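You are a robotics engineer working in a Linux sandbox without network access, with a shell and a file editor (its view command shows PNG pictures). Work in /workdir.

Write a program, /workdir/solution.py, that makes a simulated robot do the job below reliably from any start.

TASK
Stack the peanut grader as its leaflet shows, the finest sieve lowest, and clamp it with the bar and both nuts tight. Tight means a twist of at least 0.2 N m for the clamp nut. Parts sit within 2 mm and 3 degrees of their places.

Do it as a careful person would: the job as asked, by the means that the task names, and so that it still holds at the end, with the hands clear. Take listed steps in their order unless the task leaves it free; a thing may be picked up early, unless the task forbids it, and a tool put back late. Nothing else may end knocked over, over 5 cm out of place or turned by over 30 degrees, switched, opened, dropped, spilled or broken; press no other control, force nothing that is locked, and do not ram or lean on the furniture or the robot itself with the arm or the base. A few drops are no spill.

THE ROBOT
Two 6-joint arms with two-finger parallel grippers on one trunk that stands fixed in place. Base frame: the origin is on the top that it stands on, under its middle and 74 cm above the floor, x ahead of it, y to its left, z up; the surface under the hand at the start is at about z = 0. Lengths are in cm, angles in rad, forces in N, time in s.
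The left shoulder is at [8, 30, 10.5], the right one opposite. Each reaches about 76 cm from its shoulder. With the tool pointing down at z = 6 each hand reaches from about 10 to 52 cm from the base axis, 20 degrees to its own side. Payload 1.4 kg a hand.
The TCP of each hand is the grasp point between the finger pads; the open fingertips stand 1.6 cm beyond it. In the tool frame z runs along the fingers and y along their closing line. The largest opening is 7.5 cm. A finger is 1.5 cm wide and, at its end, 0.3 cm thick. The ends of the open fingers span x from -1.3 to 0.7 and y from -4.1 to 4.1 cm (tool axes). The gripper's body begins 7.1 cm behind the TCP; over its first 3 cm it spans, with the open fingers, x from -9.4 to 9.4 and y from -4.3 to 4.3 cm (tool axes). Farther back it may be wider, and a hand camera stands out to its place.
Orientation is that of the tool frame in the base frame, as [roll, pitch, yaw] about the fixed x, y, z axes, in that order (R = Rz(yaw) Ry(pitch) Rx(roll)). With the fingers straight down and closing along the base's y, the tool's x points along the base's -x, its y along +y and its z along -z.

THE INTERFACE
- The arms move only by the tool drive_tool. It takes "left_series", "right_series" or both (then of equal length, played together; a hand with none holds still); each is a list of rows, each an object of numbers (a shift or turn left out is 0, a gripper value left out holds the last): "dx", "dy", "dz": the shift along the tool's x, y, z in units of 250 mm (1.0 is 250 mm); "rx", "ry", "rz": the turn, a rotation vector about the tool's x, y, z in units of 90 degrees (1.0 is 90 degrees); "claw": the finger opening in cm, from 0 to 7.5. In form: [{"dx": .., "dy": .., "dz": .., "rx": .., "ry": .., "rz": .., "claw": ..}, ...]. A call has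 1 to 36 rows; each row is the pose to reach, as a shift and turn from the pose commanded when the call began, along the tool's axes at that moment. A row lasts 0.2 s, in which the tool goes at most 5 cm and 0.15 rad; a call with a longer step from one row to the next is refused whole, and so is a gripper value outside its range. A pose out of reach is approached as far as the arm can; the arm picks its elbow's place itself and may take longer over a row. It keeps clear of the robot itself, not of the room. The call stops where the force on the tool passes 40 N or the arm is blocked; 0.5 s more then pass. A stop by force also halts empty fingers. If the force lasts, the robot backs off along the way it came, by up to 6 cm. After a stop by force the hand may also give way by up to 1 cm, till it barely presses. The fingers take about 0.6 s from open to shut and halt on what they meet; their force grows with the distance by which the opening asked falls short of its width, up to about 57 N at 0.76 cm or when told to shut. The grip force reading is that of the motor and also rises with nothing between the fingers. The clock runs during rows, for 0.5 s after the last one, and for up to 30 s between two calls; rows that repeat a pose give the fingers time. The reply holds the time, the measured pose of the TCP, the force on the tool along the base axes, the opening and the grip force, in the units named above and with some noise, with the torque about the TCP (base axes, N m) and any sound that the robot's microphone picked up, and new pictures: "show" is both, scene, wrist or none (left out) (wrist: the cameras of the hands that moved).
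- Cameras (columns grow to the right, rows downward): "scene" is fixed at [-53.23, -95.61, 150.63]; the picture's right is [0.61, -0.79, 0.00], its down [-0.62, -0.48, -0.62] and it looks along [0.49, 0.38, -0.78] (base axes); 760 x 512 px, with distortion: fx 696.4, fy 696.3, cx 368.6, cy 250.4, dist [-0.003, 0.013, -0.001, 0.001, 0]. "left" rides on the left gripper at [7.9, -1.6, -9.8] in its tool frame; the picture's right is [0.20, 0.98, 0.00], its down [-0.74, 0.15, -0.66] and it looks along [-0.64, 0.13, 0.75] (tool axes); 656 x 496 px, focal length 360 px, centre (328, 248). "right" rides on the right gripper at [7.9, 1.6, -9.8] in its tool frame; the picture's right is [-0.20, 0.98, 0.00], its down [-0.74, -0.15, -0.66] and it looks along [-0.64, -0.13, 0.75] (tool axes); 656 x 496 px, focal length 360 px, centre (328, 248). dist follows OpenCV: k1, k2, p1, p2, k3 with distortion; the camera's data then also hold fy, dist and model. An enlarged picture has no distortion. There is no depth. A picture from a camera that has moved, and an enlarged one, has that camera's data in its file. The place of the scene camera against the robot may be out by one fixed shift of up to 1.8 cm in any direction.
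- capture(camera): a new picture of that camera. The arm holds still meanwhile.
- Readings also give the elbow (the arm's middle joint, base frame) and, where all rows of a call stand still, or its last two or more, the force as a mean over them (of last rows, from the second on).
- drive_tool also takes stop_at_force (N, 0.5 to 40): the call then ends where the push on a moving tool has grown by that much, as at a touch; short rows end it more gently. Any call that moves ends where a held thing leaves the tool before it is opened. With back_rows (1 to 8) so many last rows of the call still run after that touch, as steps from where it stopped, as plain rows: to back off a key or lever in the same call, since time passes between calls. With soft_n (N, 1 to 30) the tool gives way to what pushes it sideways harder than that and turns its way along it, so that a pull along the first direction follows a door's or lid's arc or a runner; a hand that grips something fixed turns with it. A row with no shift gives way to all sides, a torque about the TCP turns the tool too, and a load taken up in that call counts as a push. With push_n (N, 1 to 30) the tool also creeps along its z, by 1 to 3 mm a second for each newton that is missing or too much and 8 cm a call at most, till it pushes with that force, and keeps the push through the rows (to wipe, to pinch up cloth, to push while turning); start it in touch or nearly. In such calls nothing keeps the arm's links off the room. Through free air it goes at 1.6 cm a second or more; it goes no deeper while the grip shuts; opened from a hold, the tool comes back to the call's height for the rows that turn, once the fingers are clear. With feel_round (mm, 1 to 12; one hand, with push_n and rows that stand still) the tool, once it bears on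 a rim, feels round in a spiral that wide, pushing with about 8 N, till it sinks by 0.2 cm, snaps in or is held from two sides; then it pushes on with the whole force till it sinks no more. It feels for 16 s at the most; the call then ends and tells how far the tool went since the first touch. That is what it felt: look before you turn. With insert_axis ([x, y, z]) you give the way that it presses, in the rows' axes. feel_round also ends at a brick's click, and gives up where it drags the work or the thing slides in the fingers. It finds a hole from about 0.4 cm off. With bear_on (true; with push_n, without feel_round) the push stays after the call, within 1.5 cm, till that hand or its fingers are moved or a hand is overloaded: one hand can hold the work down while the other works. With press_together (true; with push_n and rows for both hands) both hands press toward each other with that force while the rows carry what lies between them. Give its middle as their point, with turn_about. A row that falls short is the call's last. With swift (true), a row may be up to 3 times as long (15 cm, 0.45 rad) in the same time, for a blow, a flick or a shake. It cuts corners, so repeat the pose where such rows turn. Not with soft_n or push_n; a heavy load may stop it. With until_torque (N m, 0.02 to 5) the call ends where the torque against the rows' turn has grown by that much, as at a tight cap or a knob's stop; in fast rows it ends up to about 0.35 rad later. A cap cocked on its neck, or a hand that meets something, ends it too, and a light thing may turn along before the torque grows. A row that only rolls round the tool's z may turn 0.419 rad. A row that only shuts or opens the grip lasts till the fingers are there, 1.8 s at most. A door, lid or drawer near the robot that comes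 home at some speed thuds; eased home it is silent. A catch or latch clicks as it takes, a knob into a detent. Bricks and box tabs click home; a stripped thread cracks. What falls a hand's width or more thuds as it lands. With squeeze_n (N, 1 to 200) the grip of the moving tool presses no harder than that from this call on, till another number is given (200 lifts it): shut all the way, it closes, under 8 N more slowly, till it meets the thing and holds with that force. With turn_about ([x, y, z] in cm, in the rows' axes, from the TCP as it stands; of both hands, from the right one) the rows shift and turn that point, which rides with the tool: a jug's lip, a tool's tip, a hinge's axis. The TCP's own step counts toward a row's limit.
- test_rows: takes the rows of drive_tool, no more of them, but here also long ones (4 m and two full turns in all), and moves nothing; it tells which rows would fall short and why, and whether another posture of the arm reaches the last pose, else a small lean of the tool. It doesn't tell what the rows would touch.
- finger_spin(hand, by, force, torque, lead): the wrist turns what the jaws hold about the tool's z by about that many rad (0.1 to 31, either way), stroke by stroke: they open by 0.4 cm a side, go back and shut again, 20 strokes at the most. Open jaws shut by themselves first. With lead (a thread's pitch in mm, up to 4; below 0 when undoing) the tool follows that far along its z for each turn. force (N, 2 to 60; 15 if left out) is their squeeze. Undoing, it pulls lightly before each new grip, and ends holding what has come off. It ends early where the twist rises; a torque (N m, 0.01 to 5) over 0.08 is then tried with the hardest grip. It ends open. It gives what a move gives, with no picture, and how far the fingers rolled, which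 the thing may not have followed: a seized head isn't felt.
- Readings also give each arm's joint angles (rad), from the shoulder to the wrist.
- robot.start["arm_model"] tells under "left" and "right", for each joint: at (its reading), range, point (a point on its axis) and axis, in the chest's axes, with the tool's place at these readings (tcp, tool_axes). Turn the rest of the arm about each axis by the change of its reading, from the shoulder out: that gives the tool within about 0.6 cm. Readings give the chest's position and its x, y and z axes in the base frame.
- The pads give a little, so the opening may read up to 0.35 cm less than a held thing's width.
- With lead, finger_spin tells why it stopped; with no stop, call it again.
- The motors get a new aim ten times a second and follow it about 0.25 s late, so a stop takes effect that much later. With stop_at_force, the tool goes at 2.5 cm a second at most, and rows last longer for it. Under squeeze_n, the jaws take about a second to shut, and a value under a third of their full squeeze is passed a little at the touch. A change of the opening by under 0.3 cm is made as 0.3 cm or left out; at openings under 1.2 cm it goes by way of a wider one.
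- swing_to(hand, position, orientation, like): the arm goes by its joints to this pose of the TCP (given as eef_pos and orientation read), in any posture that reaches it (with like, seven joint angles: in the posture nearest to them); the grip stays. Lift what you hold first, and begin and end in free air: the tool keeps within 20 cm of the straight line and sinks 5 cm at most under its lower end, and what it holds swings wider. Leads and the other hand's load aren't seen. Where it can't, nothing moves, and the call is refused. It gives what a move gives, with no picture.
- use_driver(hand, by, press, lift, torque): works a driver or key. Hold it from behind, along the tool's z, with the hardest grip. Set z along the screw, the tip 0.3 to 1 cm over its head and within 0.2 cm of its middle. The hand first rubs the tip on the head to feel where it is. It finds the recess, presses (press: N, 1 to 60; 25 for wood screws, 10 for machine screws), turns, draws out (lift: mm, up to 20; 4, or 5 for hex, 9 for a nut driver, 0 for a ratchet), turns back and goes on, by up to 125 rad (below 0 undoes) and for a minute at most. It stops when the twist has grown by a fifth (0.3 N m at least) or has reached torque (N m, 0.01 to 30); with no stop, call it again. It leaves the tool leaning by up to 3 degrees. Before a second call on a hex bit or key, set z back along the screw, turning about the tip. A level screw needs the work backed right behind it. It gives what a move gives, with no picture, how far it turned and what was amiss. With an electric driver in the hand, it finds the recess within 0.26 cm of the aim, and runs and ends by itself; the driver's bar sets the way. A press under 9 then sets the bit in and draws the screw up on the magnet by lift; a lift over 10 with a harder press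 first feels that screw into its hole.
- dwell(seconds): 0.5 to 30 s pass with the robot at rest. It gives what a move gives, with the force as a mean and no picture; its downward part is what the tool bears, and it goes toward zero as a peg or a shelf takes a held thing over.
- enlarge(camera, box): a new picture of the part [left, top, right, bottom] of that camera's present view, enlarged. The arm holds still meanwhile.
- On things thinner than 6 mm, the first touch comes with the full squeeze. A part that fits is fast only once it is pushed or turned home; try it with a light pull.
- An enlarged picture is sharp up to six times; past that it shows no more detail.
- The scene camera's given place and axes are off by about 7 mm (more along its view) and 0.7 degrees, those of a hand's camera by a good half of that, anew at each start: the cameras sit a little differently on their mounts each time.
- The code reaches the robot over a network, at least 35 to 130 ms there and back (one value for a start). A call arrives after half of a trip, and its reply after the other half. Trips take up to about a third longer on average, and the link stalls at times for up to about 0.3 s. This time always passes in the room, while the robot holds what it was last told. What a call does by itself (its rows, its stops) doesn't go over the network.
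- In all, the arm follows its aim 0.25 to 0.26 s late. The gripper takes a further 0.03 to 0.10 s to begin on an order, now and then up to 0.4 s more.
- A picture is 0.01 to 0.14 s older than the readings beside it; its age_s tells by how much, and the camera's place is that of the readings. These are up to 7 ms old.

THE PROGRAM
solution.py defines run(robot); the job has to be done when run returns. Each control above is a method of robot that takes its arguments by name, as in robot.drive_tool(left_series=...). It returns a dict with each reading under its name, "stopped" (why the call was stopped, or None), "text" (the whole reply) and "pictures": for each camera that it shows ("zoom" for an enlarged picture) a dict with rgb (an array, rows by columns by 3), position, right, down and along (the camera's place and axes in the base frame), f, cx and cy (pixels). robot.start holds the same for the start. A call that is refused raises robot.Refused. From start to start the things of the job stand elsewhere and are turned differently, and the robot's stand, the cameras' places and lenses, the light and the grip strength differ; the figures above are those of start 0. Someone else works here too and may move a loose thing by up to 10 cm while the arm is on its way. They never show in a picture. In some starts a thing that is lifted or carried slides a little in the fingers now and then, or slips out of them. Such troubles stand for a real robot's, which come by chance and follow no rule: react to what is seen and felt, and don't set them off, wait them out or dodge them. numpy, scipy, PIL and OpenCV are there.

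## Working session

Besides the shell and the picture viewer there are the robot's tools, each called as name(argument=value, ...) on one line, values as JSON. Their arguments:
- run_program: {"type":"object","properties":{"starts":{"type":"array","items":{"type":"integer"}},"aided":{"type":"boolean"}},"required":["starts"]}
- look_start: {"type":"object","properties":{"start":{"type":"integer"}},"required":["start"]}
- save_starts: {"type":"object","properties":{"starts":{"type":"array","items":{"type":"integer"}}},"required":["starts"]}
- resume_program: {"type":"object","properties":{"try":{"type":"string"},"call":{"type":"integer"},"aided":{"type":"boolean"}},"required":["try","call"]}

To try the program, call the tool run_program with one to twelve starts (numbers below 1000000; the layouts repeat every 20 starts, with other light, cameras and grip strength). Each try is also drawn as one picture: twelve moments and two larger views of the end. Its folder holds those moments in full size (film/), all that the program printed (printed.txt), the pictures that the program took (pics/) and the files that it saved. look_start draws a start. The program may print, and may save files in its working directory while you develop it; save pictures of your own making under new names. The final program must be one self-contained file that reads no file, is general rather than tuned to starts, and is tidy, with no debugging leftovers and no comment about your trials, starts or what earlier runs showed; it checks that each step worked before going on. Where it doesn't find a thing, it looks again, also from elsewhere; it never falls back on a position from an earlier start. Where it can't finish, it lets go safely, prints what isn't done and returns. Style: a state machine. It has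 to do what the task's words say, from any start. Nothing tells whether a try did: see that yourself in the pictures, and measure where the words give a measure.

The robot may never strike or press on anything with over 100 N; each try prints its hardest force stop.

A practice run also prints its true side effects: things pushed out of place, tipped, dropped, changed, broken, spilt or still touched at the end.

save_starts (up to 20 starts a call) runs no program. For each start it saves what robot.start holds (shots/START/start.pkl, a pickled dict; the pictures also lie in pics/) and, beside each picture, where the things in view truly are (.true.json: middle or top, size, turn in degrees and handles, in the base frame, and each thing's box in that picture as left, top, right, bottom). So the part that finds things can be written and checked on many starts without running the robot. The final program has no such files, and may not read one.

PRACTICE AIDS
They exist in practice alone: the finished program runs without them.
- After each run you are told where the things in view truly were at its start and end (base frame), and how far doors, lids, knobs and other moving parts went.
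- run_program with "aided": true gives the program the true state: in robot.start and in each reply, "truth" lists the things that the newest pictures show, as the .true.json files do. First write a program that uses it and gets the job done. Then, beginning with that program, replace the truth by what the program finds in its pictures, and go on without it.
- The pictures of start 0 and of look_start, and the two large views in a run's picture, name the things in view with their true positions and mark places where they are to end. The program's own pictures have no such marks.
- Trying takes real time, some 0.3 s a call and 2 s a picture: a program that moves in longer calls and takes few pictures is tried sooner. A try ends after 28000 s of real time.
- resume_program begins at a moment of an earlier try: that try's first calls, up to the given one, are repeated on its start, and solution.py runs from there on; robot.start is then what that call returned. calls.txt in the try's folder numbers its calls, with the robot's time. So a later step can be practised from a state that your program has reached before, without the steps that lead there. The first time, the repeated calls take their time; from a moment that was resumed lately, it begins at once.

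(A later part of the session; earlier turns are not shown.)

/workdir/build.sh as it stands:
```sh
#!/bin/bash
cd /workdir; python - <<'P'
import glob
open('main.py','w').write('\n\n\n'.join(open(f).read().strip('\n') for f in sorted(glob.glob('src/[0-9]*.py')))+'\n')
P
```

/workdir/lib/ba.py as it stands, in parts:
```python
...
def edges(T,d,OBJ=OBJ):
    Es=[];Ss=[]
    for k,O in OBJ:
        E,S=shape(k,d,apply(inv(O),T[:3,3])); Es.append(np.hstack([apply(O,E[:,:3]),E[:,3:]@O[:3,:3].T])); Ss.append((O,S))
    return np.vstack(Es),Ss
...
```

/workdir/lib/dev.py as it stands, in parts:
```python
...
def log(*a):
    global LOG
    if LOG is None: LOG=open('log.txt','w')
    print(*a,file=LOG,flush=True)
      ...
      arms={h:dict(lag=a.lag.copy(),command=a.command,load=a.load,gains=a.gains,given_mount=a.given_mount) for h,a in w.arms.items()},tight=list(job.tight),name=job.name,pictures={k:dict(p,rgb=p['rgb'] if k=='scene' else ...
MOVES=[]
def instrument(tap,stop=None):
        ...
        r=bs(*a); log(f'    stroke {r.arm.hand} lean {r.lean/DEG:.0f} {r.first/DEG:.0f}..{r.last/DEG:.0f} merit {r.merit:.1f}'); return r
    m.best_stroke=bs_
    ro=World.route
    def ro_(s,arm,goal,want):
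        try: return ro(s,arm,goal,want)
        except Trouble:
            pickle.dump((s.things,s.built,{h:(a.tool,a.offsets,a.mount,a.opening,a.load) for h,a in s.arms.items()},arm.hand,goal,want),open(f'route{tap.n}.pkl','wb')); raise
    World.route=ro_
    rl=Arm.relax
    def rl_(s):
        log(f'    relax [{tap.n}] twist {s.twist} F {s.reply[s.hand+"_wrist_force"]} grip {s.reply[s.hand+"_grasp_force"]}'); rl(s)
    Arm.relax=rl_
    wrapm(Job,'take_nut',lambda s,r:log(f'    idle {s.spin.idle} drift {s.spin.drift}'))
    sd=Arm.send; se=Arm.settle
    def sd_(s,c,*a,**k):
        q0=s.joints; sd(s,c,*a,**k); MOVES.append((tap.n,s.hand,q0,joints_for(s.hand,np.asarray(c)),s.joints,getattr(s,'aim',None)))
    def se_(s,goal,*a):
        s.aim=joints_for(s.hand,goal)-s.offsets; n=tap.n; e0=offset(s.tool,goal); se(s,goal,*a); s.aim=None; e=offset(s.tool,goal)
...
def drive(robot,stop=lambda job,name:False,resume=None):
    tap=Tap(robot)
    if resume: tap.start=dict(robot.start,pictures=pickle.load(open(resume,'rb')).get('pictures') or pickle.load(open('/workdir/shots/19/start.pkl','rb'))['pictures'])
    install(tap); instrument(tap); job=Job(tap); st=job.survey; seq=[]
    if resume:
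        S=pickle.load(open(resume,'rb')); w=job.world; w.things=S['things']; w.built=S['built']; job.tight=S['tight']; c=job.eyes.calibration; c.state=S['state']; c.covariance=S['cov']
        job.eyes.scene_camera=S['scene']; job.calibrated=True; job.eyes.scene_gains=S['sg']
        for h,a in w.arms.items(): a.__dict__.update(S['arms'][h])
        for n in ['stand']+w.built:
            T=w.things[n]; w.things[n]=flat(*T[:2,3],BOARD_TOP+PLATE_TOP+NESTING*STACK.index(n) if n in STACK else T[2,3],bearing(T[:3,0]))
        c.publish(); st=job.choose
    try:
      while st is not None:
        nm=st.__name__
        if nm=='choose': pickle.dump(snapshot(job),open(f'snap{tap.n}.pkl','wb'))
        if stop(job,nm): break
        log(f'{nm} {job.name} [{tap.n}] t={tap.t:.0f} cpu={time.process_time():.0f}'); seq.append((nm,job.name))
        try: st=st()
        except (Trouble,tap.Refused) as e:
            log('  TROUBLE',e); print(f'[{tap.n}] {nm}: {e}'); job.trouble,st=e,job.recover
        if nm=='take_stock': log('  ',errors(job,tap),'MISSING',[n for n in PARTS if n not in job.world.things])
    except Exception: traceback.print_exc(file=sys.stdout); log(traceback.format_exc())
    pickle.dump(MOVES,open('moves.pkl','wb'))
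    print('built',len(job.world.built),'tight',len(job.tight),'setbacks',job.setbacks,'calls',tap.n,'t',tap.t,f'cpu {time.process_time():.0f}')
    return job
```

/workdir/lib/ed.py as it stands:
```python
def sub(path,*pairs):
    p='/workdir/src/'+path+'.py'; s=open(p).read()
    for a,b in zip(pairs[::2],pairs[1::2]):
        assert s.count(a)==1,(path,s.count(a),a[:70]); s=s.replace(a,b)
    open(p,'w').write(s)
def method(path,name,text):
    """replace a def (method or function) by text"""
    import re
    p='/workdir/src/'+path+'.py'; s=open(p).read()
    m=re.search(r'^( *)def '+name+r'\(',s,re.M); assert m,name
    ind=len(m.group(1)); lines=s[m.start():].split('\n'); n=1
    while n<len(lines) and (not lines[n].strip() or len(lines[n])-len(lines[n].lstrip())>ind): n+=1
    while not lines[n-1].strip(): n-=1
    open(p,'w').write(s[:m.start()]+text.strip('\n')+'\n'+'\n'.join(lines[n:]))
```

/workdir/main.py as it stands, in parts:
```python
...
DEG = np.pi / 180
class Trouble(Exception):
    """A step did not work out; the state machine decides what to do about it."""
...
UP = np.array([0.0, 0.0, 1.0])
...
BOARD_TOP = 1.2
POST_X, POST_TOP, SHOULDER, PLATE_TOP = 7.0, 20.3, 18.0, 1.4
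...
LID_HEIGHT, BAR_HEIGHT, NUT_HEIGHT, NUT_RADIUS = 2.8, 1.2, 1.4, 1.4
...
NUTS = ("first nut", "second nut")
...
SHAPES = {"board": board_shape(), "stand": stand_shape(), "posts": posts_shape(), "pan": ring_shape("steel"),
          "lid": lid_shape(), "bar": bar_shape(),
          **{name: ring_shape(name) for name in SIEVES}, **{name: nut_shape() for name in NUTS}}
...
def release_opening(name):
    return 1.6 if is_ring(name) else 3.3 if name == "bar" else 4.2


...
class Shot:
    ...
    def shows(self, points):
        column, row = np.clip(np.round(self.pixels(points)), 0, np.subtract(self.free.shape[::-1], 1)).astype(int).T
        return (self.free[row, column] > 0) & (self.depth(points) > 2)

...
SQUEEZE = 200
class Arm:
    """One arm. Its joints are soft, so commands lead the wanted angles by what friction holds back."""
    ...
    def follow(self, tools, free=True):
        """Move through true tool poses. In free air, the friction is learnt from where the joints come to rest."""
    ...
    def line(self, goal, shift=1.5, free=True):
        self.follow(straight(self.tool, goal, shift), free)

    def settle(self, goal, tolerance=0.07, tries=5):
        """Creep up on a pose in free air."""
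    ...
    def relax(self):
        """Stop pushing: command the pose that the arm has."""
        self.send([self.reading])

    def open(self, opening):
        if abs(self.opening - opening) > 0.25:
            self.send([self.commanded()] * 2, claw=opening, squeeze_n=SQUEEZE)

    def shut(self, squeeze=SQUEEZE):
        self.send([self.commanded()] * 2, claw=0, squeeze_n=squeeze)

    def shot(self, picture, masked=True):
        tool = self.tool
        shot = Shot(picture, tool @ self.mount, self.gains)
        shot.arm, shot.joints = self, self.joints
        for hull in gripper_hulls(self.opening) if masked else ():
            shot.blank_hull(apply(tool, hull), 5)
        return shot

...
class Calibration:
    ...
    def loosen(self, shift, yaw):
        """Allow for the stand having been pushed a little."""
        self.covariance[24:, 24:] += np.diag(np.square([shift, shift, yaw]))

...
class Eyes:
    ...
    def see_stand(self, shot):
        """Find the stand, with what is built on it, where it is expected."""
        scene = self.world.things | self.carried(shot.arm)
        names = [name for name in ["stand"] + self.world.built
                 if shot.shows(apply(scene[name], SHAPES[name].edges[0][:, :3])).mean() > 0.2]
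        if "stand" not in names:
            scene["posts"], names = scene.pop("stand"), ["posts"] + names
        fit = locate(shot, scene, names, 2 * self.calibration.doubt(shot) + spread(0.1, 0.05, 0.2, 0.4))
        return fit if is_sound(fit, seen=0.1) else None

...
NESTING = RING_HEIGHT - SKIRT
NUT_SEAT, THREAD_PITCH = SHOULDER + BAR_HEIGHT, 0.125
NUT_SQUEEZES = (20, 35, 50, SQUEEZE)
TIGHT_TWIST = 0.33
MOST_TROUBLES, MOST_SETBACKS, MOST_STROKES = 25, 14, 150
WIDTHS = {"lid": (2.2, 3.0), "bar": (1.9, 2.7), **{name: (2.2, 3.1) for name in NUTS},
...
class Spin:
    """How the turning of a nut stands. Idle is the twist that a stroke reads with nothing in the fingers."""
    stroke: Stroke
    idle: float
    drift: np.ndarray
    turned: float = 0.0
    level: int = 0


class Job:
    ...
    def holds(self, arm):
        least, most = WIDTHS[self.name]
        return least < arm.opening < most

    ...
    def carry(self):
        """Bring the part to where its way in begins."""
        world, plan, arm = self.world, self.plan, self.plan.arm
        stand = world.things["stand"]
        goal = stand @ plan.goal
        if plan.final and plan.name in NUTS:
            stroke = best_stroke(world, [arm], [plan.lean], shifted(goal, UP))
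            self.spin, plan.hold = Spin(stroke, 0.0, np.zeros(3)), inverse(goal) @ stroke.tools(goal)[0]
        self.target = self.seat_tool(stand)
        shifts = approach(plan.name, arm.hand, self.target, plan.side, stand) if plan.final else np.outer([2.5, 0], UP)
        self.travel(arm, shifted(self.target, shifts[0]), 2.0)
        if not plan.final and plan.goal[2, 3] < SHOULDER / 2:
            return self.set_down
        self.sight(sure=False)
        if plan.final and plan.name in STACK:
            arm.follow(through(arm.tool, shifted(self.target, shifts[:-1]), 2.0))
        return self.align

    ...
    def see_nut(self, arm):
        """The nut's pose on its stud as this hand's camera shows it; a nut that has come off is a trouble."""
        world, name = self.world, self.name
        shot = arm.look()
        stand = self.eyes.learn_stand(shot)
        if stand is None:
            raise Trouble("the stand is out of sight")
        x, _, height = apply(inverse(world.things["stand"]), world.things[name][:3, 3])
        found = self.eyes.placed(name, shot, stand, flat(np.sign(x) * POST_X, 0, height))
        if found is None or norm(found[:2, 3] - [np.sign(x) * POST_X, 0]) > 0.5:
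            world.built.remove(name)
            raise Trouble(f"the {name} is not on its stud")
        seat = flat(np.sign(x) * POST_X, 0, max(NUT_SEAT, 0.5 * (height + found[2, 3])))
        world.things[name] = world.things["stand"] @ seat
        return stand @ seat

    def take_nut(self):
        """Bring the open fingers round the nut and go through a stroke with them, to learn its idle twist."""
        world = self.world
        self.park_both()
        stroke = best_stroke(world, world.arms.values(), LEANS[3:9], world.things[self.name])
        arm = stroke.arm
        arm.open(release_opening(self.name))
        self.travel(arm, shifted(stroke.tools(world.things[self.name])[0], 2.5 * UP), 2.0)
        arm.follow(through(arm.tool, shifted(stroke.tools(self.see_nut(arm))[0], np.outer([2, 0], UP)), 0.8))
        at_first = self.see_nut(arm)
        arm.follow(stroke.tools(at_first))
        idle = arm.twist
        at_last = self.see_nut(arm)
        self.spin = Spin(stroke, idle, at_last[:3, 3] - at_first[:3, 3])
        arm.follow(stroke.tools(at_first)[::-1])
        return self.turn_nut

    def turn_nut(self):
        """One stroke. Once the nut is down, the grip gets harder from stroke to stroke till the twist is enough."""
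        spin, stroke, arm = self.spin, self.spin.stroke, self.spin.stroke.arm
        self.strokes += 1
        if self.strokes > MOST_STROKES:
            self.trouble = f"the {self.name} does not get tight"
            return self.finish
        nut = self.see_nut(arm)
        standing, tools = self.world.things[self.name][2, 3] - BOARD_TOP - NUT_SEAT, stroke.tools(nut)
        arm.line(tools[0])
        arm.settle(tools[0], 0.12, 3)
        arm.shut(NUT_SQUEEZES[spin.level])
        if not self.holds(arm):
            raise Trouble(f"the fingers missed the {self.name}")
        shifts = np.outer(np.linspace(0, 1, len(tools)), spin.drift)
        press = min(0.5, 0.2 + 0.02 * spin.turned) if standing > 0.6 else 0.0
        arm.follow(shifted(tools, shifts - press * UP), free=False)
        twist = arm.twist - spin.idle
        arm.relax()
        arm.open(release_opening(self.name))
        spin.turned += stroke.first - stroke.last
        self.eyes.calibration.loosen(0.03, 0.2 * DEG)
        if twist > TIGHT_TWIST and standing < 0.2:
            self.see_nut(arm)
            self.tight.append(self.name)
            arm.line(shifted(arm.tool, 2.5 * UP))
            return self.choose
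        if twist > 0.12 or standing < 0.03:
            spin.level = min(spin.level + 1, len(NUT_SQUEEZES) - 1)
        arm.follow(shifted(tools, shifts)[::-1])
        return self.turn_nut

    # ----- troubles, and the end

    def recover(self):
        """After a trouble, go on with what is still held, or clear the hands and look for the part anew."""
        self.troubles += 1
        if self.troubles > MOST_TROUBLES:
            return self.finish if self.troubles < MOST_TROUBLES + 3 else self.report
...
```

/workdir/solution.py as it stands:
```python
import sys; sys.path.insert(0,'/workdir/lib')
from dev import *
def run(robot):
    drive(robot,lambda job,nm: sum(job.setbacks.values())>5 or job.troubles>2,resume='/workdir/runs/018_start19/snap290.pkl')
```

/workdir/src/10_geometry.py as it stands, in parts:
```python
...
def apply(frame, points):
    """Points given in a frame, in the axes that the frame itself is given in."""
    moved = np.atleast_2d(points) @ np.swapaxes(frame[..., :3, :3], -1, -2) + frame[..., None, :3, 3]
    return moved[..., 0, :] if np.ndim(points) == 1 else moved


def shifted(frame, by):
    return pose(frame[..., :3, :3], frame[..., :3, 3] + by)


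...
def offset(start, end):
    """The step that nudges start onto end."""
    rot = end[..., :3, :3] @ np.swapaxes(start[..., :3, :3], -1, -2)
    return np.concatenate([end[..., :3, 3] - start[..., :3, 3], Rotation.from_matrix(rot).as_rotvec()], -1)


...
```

```bash
cd /workdir; PYTHONPATH=lib python - <<'P'
from ed import *
J='80_job'
sub('70_eyes','''                 if shot.shows(apply(scene[name], SHAPES[name].edges[0][:, :3])).mean() > 0.2]''','''                 if name not in NUTS and shot.shows(apply(scene[name], SHAPES[name].edges[0][:, :3])).mean() > 0.2]''')
sub(J,'''NUT_SEAT, THREAD_PITCH = SHOULDER + BAR_HEIGHT, 0.125
NUT_SQUEEZES = (20, 35, 50, SQUEEZE)
TIGHT_TWIST = 0.33
''','''NUT_SEAT = SHOULDER + BAR_HEIGHT
NUT_SQUEEZES = (30, 42, SQUEEZE)
SLIP_TWIST, TIGHT_TWIST, LEAST_TWIST = 0.14, 0.38, 0.28
''','''    stroke: Stroke
    idle: float
    drift: np.ndarray
    turned: float = 0.0
    level: int = 0
''','''    stroke: Stroke
    idle: float = 0.0
    nut: np.ndarray = None
    drift: np.ndarray = None
    count: int = 0
    slips: int = 0
''','Spin(stroke, 0.0, np.zeros(3))','Spin(stroke)',
'Spin(stroke, idle, at_last[:3, 3] - at_first[:3, 3])','Spin(stroke, idle, at_first, at_last[:3, 3] - at_first[:3, 3])',
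'''    """How the turning of a nut stands. Idle is the twist that a stroke reads with nothing in the fingers."""
''','''    """How the turning of a nut stands.

    Idle is the twist that a stroke reads with empty fingers; drift is how the nut seems to move along a stroke.
    """
''','''max(NUT_SEAT, 0.5 * (height + found[2, 3]))''','''max(NUT_SEAT, found[2, 3])''')
method(J,'turn_nut','''
    def turn_nut(self):
        """One stroke. Near the seat it goes in pieces, with a harder grip after each slip, till the twist is enough."""
        spin, arm = self.spin, self.spin.stroke.arm
        self.strokes, spin.count = self.strokes + 1, spin.count + 1
        if self.strokes > MOST_STROKES:
            self.trouble = f"the {self.name} does not get tight"
            return self.finish
        if spin.count % 3 == 0:
            spin.nut = self.see_nut(arm)
        standing, tools = self.world.things[self.name][2, 3] - BOARD_TOP - NUT_SEAT, spin.stroke.tools(spin.nut)
        tools = shifted(tools, np.outer(np.linspace(0, 1, len(tools)), spin.drift))
        pressed = shifted(tools, -min(0.45, 0.15 + 0.03 * spin.count) * (standing > 0.6) * UP)
        arm.settle(tools[0], 0.15, 3)
        tight, done = False, 0
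        while done < len(tools) and not tight:
            if done == 0 or 0 < spin.slips < len(NUT_SQUEEZES):
                arm.shut(NUT_SQUEEZES[min(spin.slips, len(NUT_SQUEEZES) - 1)])
            if not self.holds(arm):
                raise Trouble(f"the fingers missed the {self.name}")
            piece = pressed[done:] if standing > 0.25 else pressed[done:done + 3]
            arm.follow(piece, free=False)
            done, twist = done + len(piece), arm.twist - spin.idle
            spin.slips += twist > SLIP_TWIST
            tight = twist > (TIGHT_TWIST if spin.slips < len(NUT_SQUEEZES) + 3 else LEAST_TWIST)
        arm.relax()
        arm.open(release_opening(self.name))
        self.eyes.calibration.loosen(0.03, 0.2 * DEG)
        if not tight:
            arm.follow(tools[::-1])
            return self.turn_nut
        self.see_nut(arm)
        if self.world.things[self.name][2, 3] - BOARD_TOP - NUT_SEAT > 0.2:
            raise Trouble(f"the {self.name} binds above its seat")
        self.tight.append(self.name)
        arm.line(shifted(arm.tool, 2.5 * UP))
        return self.choose
''')
sub('../lib/dev',"log(f'{nm} {job.name} [{tap.n}] t={tap.t:.0f} cpu={time.process_time():.0f}')","log(f'{nm} {job.name} [{tap.n}] t={tap.t:.0f} cpu={time.process_time():.0f} real={time.time()-T0:.0f}')",
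"MOVES=[]","MOVES=[]; T0=time.time()",
"    rl=Arm.relax\n","""    fo=Arm.follow
    def fo_(s,t,free=True):
        fo(s,t,free)
        if not free and len(t)<=3 and s.opening<2.9 and s.load is None: log(f'    piece [{tap.n}] twist {s.twist} F {s.reply[s.hand+"_wrist_force"]} grip {s.reply[s.hand+"_grasp_force"]} lag {offset(s.tool,t[-1])[:3]} {offset(s.tool,t[-1])[5]/DEG:.1f}')
    Arm.follow=fo_
    rl=Arm.relax
""")
P
./build.sh; ls runs/022*/snap*; sed -i 's#018_start19/snap290#022_start19/snap77#' solution.py; grep -c . runs/022*/calls.txt; sed -n '366,369p' runs/022*/calls.txt
```

```text
runs/022_start19/snap0.pkl
runs/022_start19/snap366.pkl
runs/022_start19/snap374.pkl
runs/022_start19/snap382.pkl
runs/022_start19/snap45.pkl
runs/022_start19/snap77.pkl
672
366 581.1 s drive_tool
367 581.9 s drive_tool
368 588.7 s drive_tool
369 594.3 s drive_tool
```

resume_program(try="022_start19", call=367, aided=true)

```text
start 19: the program ran to its end; ended at 1425 s after 437 calls; force stops 0; side effects: none; picture: runs/023_start19/film.png
truly, at the start (base frame, cm): grader stand middle [36.8, -0.4, 11.4], turned -90.0 degrees; catch pan middle [21.8, -20.7, 2.9], turned -26.0 degrees; blue sieve middle [45.3, 33.6, 2.9], turned 139.0 degrees; green sieve middle [49.8, -31.0, 2.9], turned 33.0 degrees; yellow sieve middle [28.3, 16.6, 2.9], turned -90.0 degrees; red sieve middle [24.0, 31.9, 2.9], turned 12.0 degrees; grader lid middle [26.6, -36.5, 2.6], turned -77.0 degrees; clamp bar middle [21.1, 1.0, 1.8], turned 115.0 degrees; clamp nut middle [42.3, 20.0, 1.9], turned 81.0 degrees; clamp nut middle [50.2, -2.9, 1.9], turned 101.0 degrees; peanut grader board middle [36.8, -0.4, 0.6], turned -90.0 degrees; peanut grader leaflet middle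 [64.4, 0.1, 13.3], turned -90.0 degrees
truly, at the end (base frame, cm): grader stand middle [36.8, -0.4, 11.4], turned -90.0 degrees; catch pan middle [36.7, -0.4, 4.3], turned 30.0 degrees; blue sieve middle [36.8, -0.4, 7.1], turned 120.0 degrees; green sieve middle [36.8, -0.3, 9.8], turned 127.0 degrees; yellow sieve middle [36.8, -0.3, 12.6], turned -96.0 degrees; red sieve middle [36.9, -0.2, 15.3], turned -47.0 degrees; grader lid middle [36.9, -0.1, 17.8], turned -31.0 degrees; clamp bar middle [36.7, -0.3, 19.8], turned 90.0 degrees; clamp nut middle [36.8, 6.6, 21.1], turned 98.0 degrees; clamp nut middle [36.7, -7.4, 21.1], turned 83.0 degrees
The grader is stacked and clamped.
built 9 tight 2 setbacks {'second nut': 1} calls 437 t 1425.2 cpu 15
```

```bash
cd /workdir; grep -v "^        fit\|^        settle\|shut" runs/023*/log.txt | cut -c1-150 | awk '!/^turn_nut/ || NR%9==0' | awk '!/relax/ || NR%5==0'
```

```text
choose None [0] t=0 cpu=0 real=196
take_nut first nut [0] t=0 cpu=0 real=196
    stroke left lean 35 10..-80 merit 7.9
    placed [3] first nut [-6.93 -0.09 19.95] tilt 1.1 TRUE [-7.    0.   19.85] tilt 0
    placed [5] first nut [-6.92 -0.1  19.97] tilt 0.8 TRUE [-7.    0.   19.85] tilt 0
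    placed [7] first nut [-6.94 -0.03 19.99] tilt 0.7 TRUE [-7.    0.   19.85] tilt 0
    idle 0.11 drift [-0.06 -0.06 -0.1 ]
    placed [20] first nut [-6.86 -0.11 19.9 ] tilt 1.0 TRUE [-7.    0.   19.85] tilt 0
    placed [37] first nut [-6.82 -0.1  19.81] tilt 1.0 TRUE [-7.    0.   19.75] tilt 0
    relax [41] twist 0.13 F [-5.4, 1.7, 0.3] grip 28.6
    placed [56] first nut [-6.79 -0.14 19.75] tilt 0.9 TRUE [-7.    0.   19.65] tilt 0
    relax [65] twist 0.12 F [-5.3, 1.3, -0.1] grip 28.8
    placed [74] first nut [-6.76 -0.21 19.69] tilt 1.0 TRUE [-7.    0.   19.55] tilt 0
turn_nut first nut [81] t=765 cpu=3 real=614
    relax [83] twist 0.12 F [-6.1, 1.0, 0.3] grip 28.2
    placed [92] first nut [-6.8  -0.11 19.53] tilt 1.2 TRUE [-7.    0.   19.45] tilt 0
turn_nut first nut [102] t=815 cpu=3 real=732
    placed [108] first nut [-6.77 -0.17 19.45] tilt 1.1 TRUE [-7.    0.   19.35] tilt 0
    relax [121] twist 0.15 F [-5.0, 0.5, -0.5] grip 28.1
turn_nut first nut [124] t=866 cpu=4 real=869
    placed [125] first nut [-6.77 -0.16 19.35] tilt 1.1 TRUE [-7.    0.   19.25] tilt 0
    piece [127] twist 0.11 F [3.6, -5.2, 4.9] grip 28.7 lag [-0.16  0.12 -0.11] -0.6
    piece [128] twist 0.17 F [4.8, -5.4, 3.6] grip 28.7 lag [-0.14  0.16 -0.12] -0.8
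    piece [129] twist 0.21 F [3.3, -3.3, 5.2] grip 29.1 lag [-0.12  0.24 -0.08] -0.7
    piece [130] twist 0.13 F [-5.1, 2.2, 0.1] grip 28.2 lag [-0.13  0.23 -0.02] -0.9
    piece [131] twist 0.14 F [-5.3, 1.5, 0.1] grip 28.7 lag [-0.1   0.24 -0.05] -0.7
    piece [132] twist 0.16 F [-5.1, 0.2, -0.1] grip 28.7 lag [-0.08  0.24 -0.07] -0.8
turn_nut first nut [135] t=885 cpu=4 real=927
    piece [137] twist 0.15 F [4.4, -4.2, 4.7] grip 28.1 lag [-0.04  0.12 -0.14] -0.8
    piece [138] twist 0.12 F [3.5, -4.6, 4.1] grip 28.4 lag [-0.07  0.13 -0.17] -0.4
    piece [139] twist 0.12 F [4.1, -3.1, 5.6] grip 28.2 lag [-0.1   0.16 -0.09] -0.5
    piece [140] twist 0.13 F [-4.9, 1.3, 0.6] grip 28.0 lag [-0.08  0.15 -0.07] -0.8
    piece [141] twist 0.14 F [-5.3, 1.4, 0.0] grip 28.0 lag [-0.08  0.16 -0.08] -0.9
    piece [142] twist 0.11 F [-5.9, 1.9, 0.3] grip 27.9 lag [-0.06  0.14 -0.07] -0.5
    piece [148] twist 0.13 F [5.1, -5.3, 4.7] grip 28.2 lag [-0.16  0.11 -0.15] -0.8
    piece [149] twist 0.12 F [6.0, -4.1, 4.0] grip 27.8 lag [-0.15  0.2  -0.13] -0.9
    piece [150] twist 0.11 F [3.0, -2.3, 5.3] grip 28.0 lag [-0.15  0.22 -0.08] -0.8
    piece [151] twist 0.15 F [-5.9, 2.0, 0.5] grip 28.4 lag [-0.14  0.24 -0.05] -0.9
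    piece [152] twist 0.16 F [-5.9, 0.1, 0.0] grip 27.7 lag [-0.1   0.24 -0.06] -0.8
    piece [153] twist 0.21 F [-4.8, 0.4, 0.4] grip 27.9 lag [-0.09  0.21 -0.05] -0.6
    placed [157] first nut [-6.87 -0.22 19.29] tilt 0.9 TRUE [-7.    0.   19.15] tilt 0
    piece [160] twist 0.47 F [4.3, -6.5, 5.0] grip 28.6 lag [-0.08  0.03 -0.09] -1.8
    piece [162] twist 0.46 F [5.1, -6.6, 3.8] grip 39.4 lag [-0.18  0.12 -0.09] -1.8
    piece [164] twist 0.6 F [2.6, -4.9, 5.7] grip 54.9 lag [-0.27  0.23 -0.08] -2.2
    placed [167] first nut [-6.96 -0.19 19.3 ] tilt 1.2 TRUE [-7.    0.   19.15] tilt 0
choose first nut [168] t=935 cpu=5 real=1108
reach second nut [170] t=940 cpu=5 real=1113
    plan second nut right lean 35 side 0.0 pick 65 place [60. 35.] final True goal [37.07 -6.44 20.4 ] slant 0
grasp second nut [173] t=950 cpu=6 real=1119
carry second nut [179] t=959 cpu=6 real=1134
    stroke right lean 35 75..0 merit 7.5
    sight [181] [ 0.07  0.04 -3.06] [ 0.11 -0.16  1.5 ] load [ 0.77 -0.03  1.96] F [-7.2, -3.3, -7.4] TRUE [ 6.9  -0.1  22.15] tilt 0
align second nut [181] t=964 cpu=7 real=1142
    sight [182] [ 0.07  0.03 -3.06] [ 0.08 -0.18  1.53] load [ 0.78 -0.03  1.95] F [-6.6, -3.4, -5.7] TRUE [ 6.9  -0.1  22.15] tilt 0
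    sight [188] [ 0.01 -0.02 -1.13] [ 1.01 -0.6  -0.1 ] load [ 0.74 -0.03  1.98] F [6.8, 3.9, 4.9] TRUE [ 6.8   0.   20.25] tilt 0
    sight [194] [-0.18  0.19 -1.44] [-0.42  0.43  0.32] load [ 0.74 -0.03  1.97] F [2.3, 0.6, 0.7] TRUE [ 7.1   0.1  20.55] tilt 0
    sight [200] [ 0.07 -0.04 -1.29] [ 0.09 -0.28 -0.01] load [ 0.74 -0.03  1.97] F [-1.3, 0.4, -4.0] TRUE [ 6.8  -0.1  20.45] tilt 0
start_nut second nut [200] t=985 cpu=8 real=1186
    sight [203] [-0.1  -0.12 -0.98] [ 0.03 -0.52 12.12] load [ 0.75 -0.03  1.95] F [6.1, 3.0, 6.3] TRUE [ 6.9   0.   20.15] tilt 0
align second nut [204] t=991 cpu=8 real=1208
    sight [205] [-0.06 -0.22 -1.39] [-2.94  1.   11.98] load [ 0.64 -0.01  2.15] F [-6.0, -3.3, -6.5] TRUE [ 7.   -0.1  20.75] tilt 0
    sight [211] [ 0.15 -0.06 -1.47] [-0.76  0.32  0.17] load [ 0.56 -0.02  2.27] F [-3.1, 0.0, -1.2] TRUE [ 7.1  -0.16 20.75] tilt 3
    sight [217] [-0.2  -0.15 -1.  ] [ 0.07 -0.11  0.08] load [ 0.52 -0.04  2.34] F [7.8, 2.7, 6.6] TRUE [ 7.1   0.05 20.35] tilt 4
    sight [223] [-0.04 -0.04 -1.11] [ 0.7  -0.26  0.02] load [ 0.47 -0.06  2.39] F [1.7, 0.5, -2.8] TRUE [ 7.2  -0.05 20.55] tilt 4
    sight [229] [ 0.14 -0.02 -1.52] [ 0.22  0.21 -0.11] load [ 0.43 -0.05  2.44] F [-5.3, -2.6, -6.8] TRUE [ 7.3  -0.26 20.95] tilt 3
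    sight [235] [ 0.03 -0.09 -1.4 ] [-0.46  0.16 -0.31] load [ 0.41 -0.05  2.47] F [1.5, 0.9, 0.5] TRUE [ 7.3  -0.16 20.85] tilt 3
start_nut second nut [235] t=1024 cpu=10 real=1254
    sight [238] [-0.15 -0.18 -0.81] [-1.42 -0.01 12.2 ] load [ 0.42 -0.04  2.46] F [7.3, 2.1, 8.1] TRUE [ 7.2  -0.16 20.25] tilt 3
release second nut [239] t=1033 cpu=10 real=1288
    relax [239] twist 0.12 F [-1.9, -4.7, -4.7] grip 26.6
    placed [243] second nut [ 7.22  0.1  19.83] tilt 0.4 TRUE [ 7.   -0.1  19.85] tilt 0
choose second nut [243] t=1037 cpu=10 real=1296
take_nut second nut [243] t=1037 cpu=10 real=1296
    stroke right lean 40 85..-10 merit 7.7
    placed [246] second nut [ 7.09  0.02 19.9 ] tilt 0.7 TRUE [ 7.   -0.1  19.85] tilt 0
    placed [248] second nut [ 7.11 -0.   19.94] tilt 0.4 TRUE [ 7.   -0.1  19.85] tilt 0
    placed [250] second nut [ 7.28  0.1  19.87] tilt 0.6 TRUE [ 7.   -0.1  19.85] tilt 0
    idle 0.04 drift [-0.1   0.01  0.1 ]
    relax [260] twist 0.14 F [-3.5, -7.1, -0.2] grip 28.9
    placed [264] second nut [ 7.11  0.   19.87] tilt 0.5 TRUE [ 7.   -0.1  19.85] tilt 0
turn_nut second nut [270] t=1104 cpu=12 real=1413
    relax [277] twist 0.17 F [-3.3, -7.1, 0.1] grip 27.9
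    placed [281] second nut [ 7.11  0.   19.78] tilt 0.3 TRUE [ 7.   -0.1  19.75] tilt 0
turn_nut second nut [292] t=1157 cpu=12 real=1543
    relax [294] twist 0.14 F [-2.7, -8.1, -0.1] grip 27.9
    placed [298] second nut [ 7.16  0.02 19.69] tilt 0.6 TRUE [ 7.   -0.1  19.65] tilt 0
turn_nut second nut [314] t=1209 cpu=13 real=1685
    placed [315] second nut [ 7.11  0.02 19.57] tilt 0.6 TRUE [ 7.   -0.1  19.55] tilt 0
    placed [334] second nut [ 7.09  0.01 19.46] tilt 0.3 TRUE [ 7.   -0.1  19.45] tilt 0
    placed [351] second nut [ 7.09  0.01 19.37] tilt 0.3 TRUE [ 7.   -0.1  19.35] tilt 0
    piece [353] twist 0.14 F [7.3, 2.7, 5.7] grip 25.0 lag [ 0.04 -0.09 -0.07] -0.8
    piece [354] twist 0.16 F [7.1, 2.0, 5.2] grip 25.9 lag [-0.05 -0.06 -0.08] -0.0
    piece [355] twist 0.19 F [7.5, 3.1, 4.6] grip 25.6 lag [-0.14  0.01 -0.07] -0.2
    piece [357] twist 0.16 F [-2.6, -4.8, 0.1] grip 35.2 lag [-0.17  0.1  -0.04] -0.0
    piece [359] twist 0.15 F [-3.0, -6.2, -0.4] grip 34.3 lag [-0.22  0.15 -0.05] 0.2
    piece [361] twist 0.09 F [-1.8, -7.1, -1.5] grip 35.1 lag [-0.21  0.22 -0.07] 0.3
    piece [366] twist 0.14 F [7.0, 0.9, 4.3] grip 35.0 lag [ 0.06 -0.08 -0.17] -0.7
    piece [368] twist 0.18 F [7.6, 1.8, 4.1] grip 35.6 lag [-0.03 -0.03 -0.15] -0.3
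    piece [370] twist 0.17 F [6.9, 3.3, 5.3] grip 35.4 lag [-0.1   0.05 -0.17] 0.1
    piece [372] twist 0.16 F [-4.0, -6.4, 0.7] grip 34.9 lag [-0.18  0.08 -0.14] 0.5
    piece [374] twist 0.16 F [-3.3, -7.0, 0.7] grip 35.6 lag [-0.19  0.15 -0.15] 0.0
    piece [376] twist 0.11 F [-2.9, -7.3, 0.0] grip 34.4 lag [-0.19  0.21 -0.16] 0.0
    piece [381] twist 0.15 F [6.7, 0.4, 3.9] grip 34.6 lag [ 0.06 -0.07 -0.07] -0.3
    piece [383] twist 0.15 F [6.3, 2.4, 4.3] grip 34.0 lag [-0.04 -0.02 -0.06] -0.5
    piece [385] twist 0.17 F [6.9, 2.2, 5.9] grip 34.7 lag [-0.12  0.01 -0.08] -0.0
    piece [387] twist 0.16 F [-3.1, -6.2, -0.2] grip 34.7 lag [-0.18  0.09 -0.04] 0.2
    piece [389] twist 0.18 F [-1.8, -5.9, -0.1] grip 34.9 lag [-0.2   0.15 -0.04] 0.3
    piece [391] twist 0.11 F [-2.5, -7.2, -0.2] grip 35.0 lag [-0.2   0.19 -0.07] 0.4
    relax [391] twist 0.11 F [-2.5, -7.2, -0.2] grip 35.0
    placed [395] second nut [ 7.12  0.   19.26] tilt 0.3 TRUE [ 7.   -0.1  19.25] tilt 0
    piece [400] twist 0.14 F [7.0, 1.9, 5.8] grip 34.3 lag [ 0.05 -0.14 -0.24] -0.5
    piece [402] twist 0.17 F [5.5, 1.1, 2.1] grip 34.2 lag [-0.07 -0.07 -0.24] -0.1
    piece [404] twist 0.14 F [6.4, 3.1, 3.0] grip 34.4 lag [-0.15 -0.02 -0.24] 0.2
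    piece [406] twist 0.15 F [-4.2, -6.1, -0.3] grip 34.2 lag [-0.22  0.06 -0.2 ] -0.3
    piece [408] twist 0.15 F [-2.7, -6.6, 0.7] grip 34.0 lag [-0.25  0.14 -0.22] 0.2
    piece [410] twist 0.12 F [-2.6, -7.6, -0.6] grip 34.1 lag [-0.24  0.2  -0.23] 0.3
    piece [415] twist 0.14 F [6.7, 1.2, 4.9] grip 34.0 lag [ 0.07 -0.15 -0.13] -0.1
    piece [417] twist 0.19 F [7.6, 2.6, 5.0] grip 34.6 lag [-0.1  -0.1  -0.14] -0.4
    piece [419] twist 0.16 F [6.2, 2.7, 5.0] grip 58.0 lag [-0.18 -0.01 -0.12] -0.1
    piece [421] twist 0.16 F [-3.5, -5.2, 0.0] grip 57.8 lag [-0.26  0.06 -0.12] -0.0
    piece [423] twist 0.13 F [-3.4, -6.5, -0.4] grip 57.0 lag [-0.26  0.14 -0.11] 0.3
    piece [425] twist 0.17 F [-2.7, -7.0, -2.0] grip 57.6 lag [-0.27  0.22 -0.13] 0.3
    relax [425] twist 0.17 F [-2.7, -7.0, -2.0] grip 57.6
    piece [430] twist 0.2 F [7.4, 1.3, 5.2] grip 58.6 lag [ 0.09 -0.02 -0.06] -0.4
    piece [431] twist 0.3 F [7.2, 1.3, 4.8] grip 58.9 lag [-0.06 -0.06 -0.05] -0.6
    piece [432] twist 0.68 F [8.9, 0.6, 4.7] grip 58.6 lag [-0.17 -0.01 -0.06] -2.1
    placed [435] second nut [ 7.12  0.04 19.19] tilt 0.9 TRUE [-7.    0.   19.15] tilt 0
choose second nut [436] t=1419 cpu=15 real=2271
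finish second nut [436] t=1419 cpu=15 real=2271
report second nut [437] t=1425 cpu=15 real=2274
```

View /workdir/runs/023_start19/film.png

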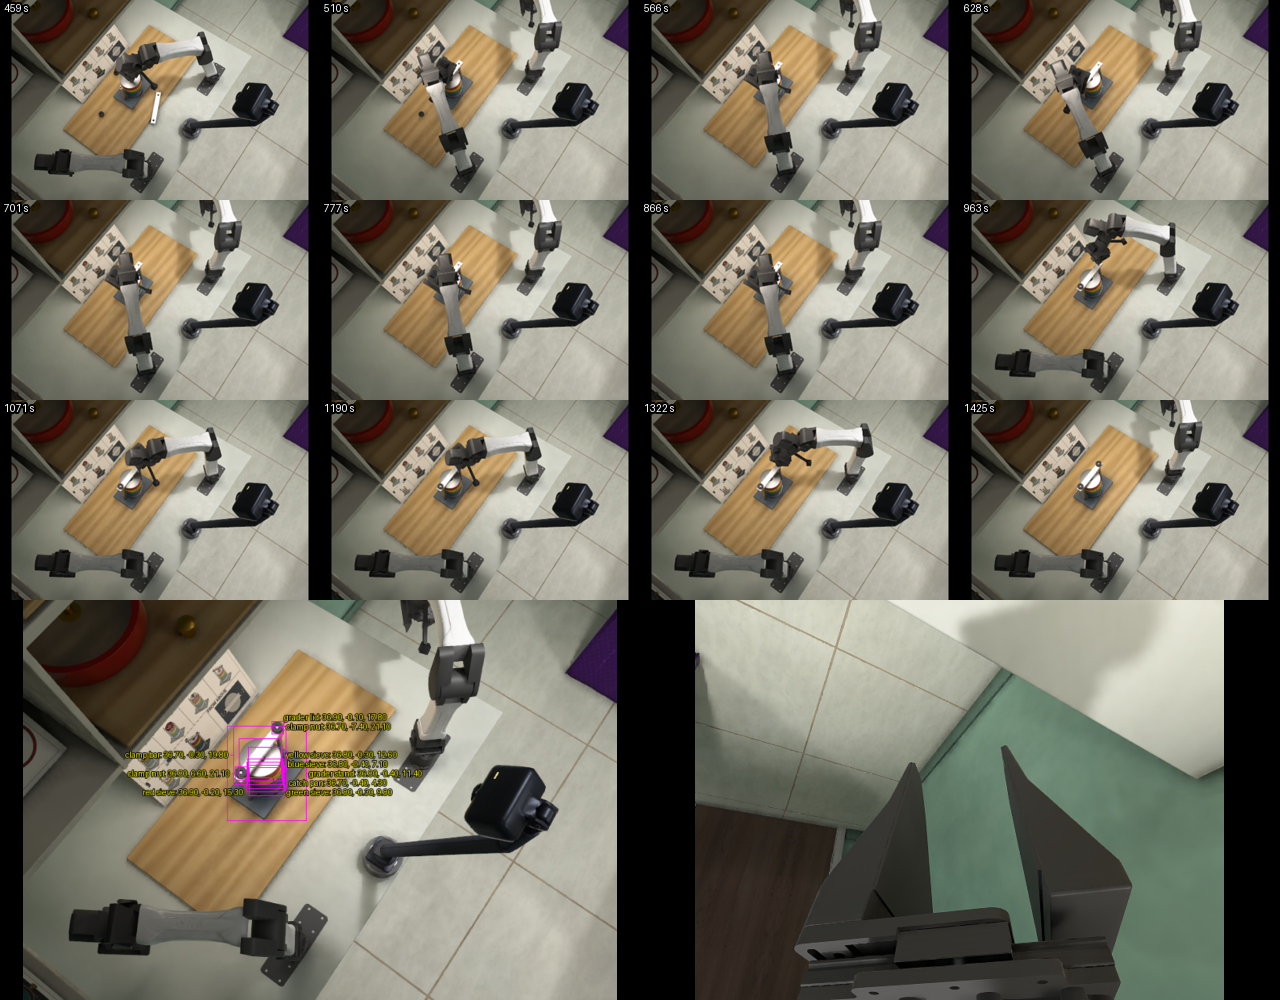

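```bash
cd /workdir; ls; ls src lib; wc -l src/* main.py; cat build.sh; nproc; free -g
```

```text
__pycache__
build.sh
lib
main.py
pics
runs
shots
solution.py
src
start0
view
lib:
008_start19.pkl
008_start4.pkl
__pycache__
ba.pkl
ba.py
ba2.pkl
ba2.py
ba3.py
ba4.py
cal.py
dev.py
dv.py
ed.py
ex.py
feas.py
feas2.py
feas3.py
fing.py
fing2.py
fing3.py
hyst.py
kin.py
lay.py
lg.sh
off.py
show.py
t_scene.py
unwrap.py
vf.py
vis0.py
vw.py

src:
00_head.py
10_geometry.py
20_shapes.py
30_world.py
40_plans.py
50_vision.py
60_arm.py
70_eyes.py
80_job.py
90_run.py
    17 src/00_head.py
   203 src/10_geometry.py
   189 src/20_shapes.py
   134 src/30_world.py
   254 src/40_plans.py
   305 src/50_vision.py
   191 src/60_arm.py
   245 src/70_eyes.py
   533 src/80_job.py
     2 src/90_run.py
  2089 main.py
  4162 total
#!/bin/bash
cd /workdir; python - <<'P'
import glob
open('main.py','w').write('\n\n\n'.join(open(f).read().strip('\n') for f in sorted(glob.glob('src/[0-9]*.py')))+'\n')
P
2
               total        used        free      shared  buff/cache   available
Mem:               3           0           3           0           0           3
Swap:              0           0           0
```

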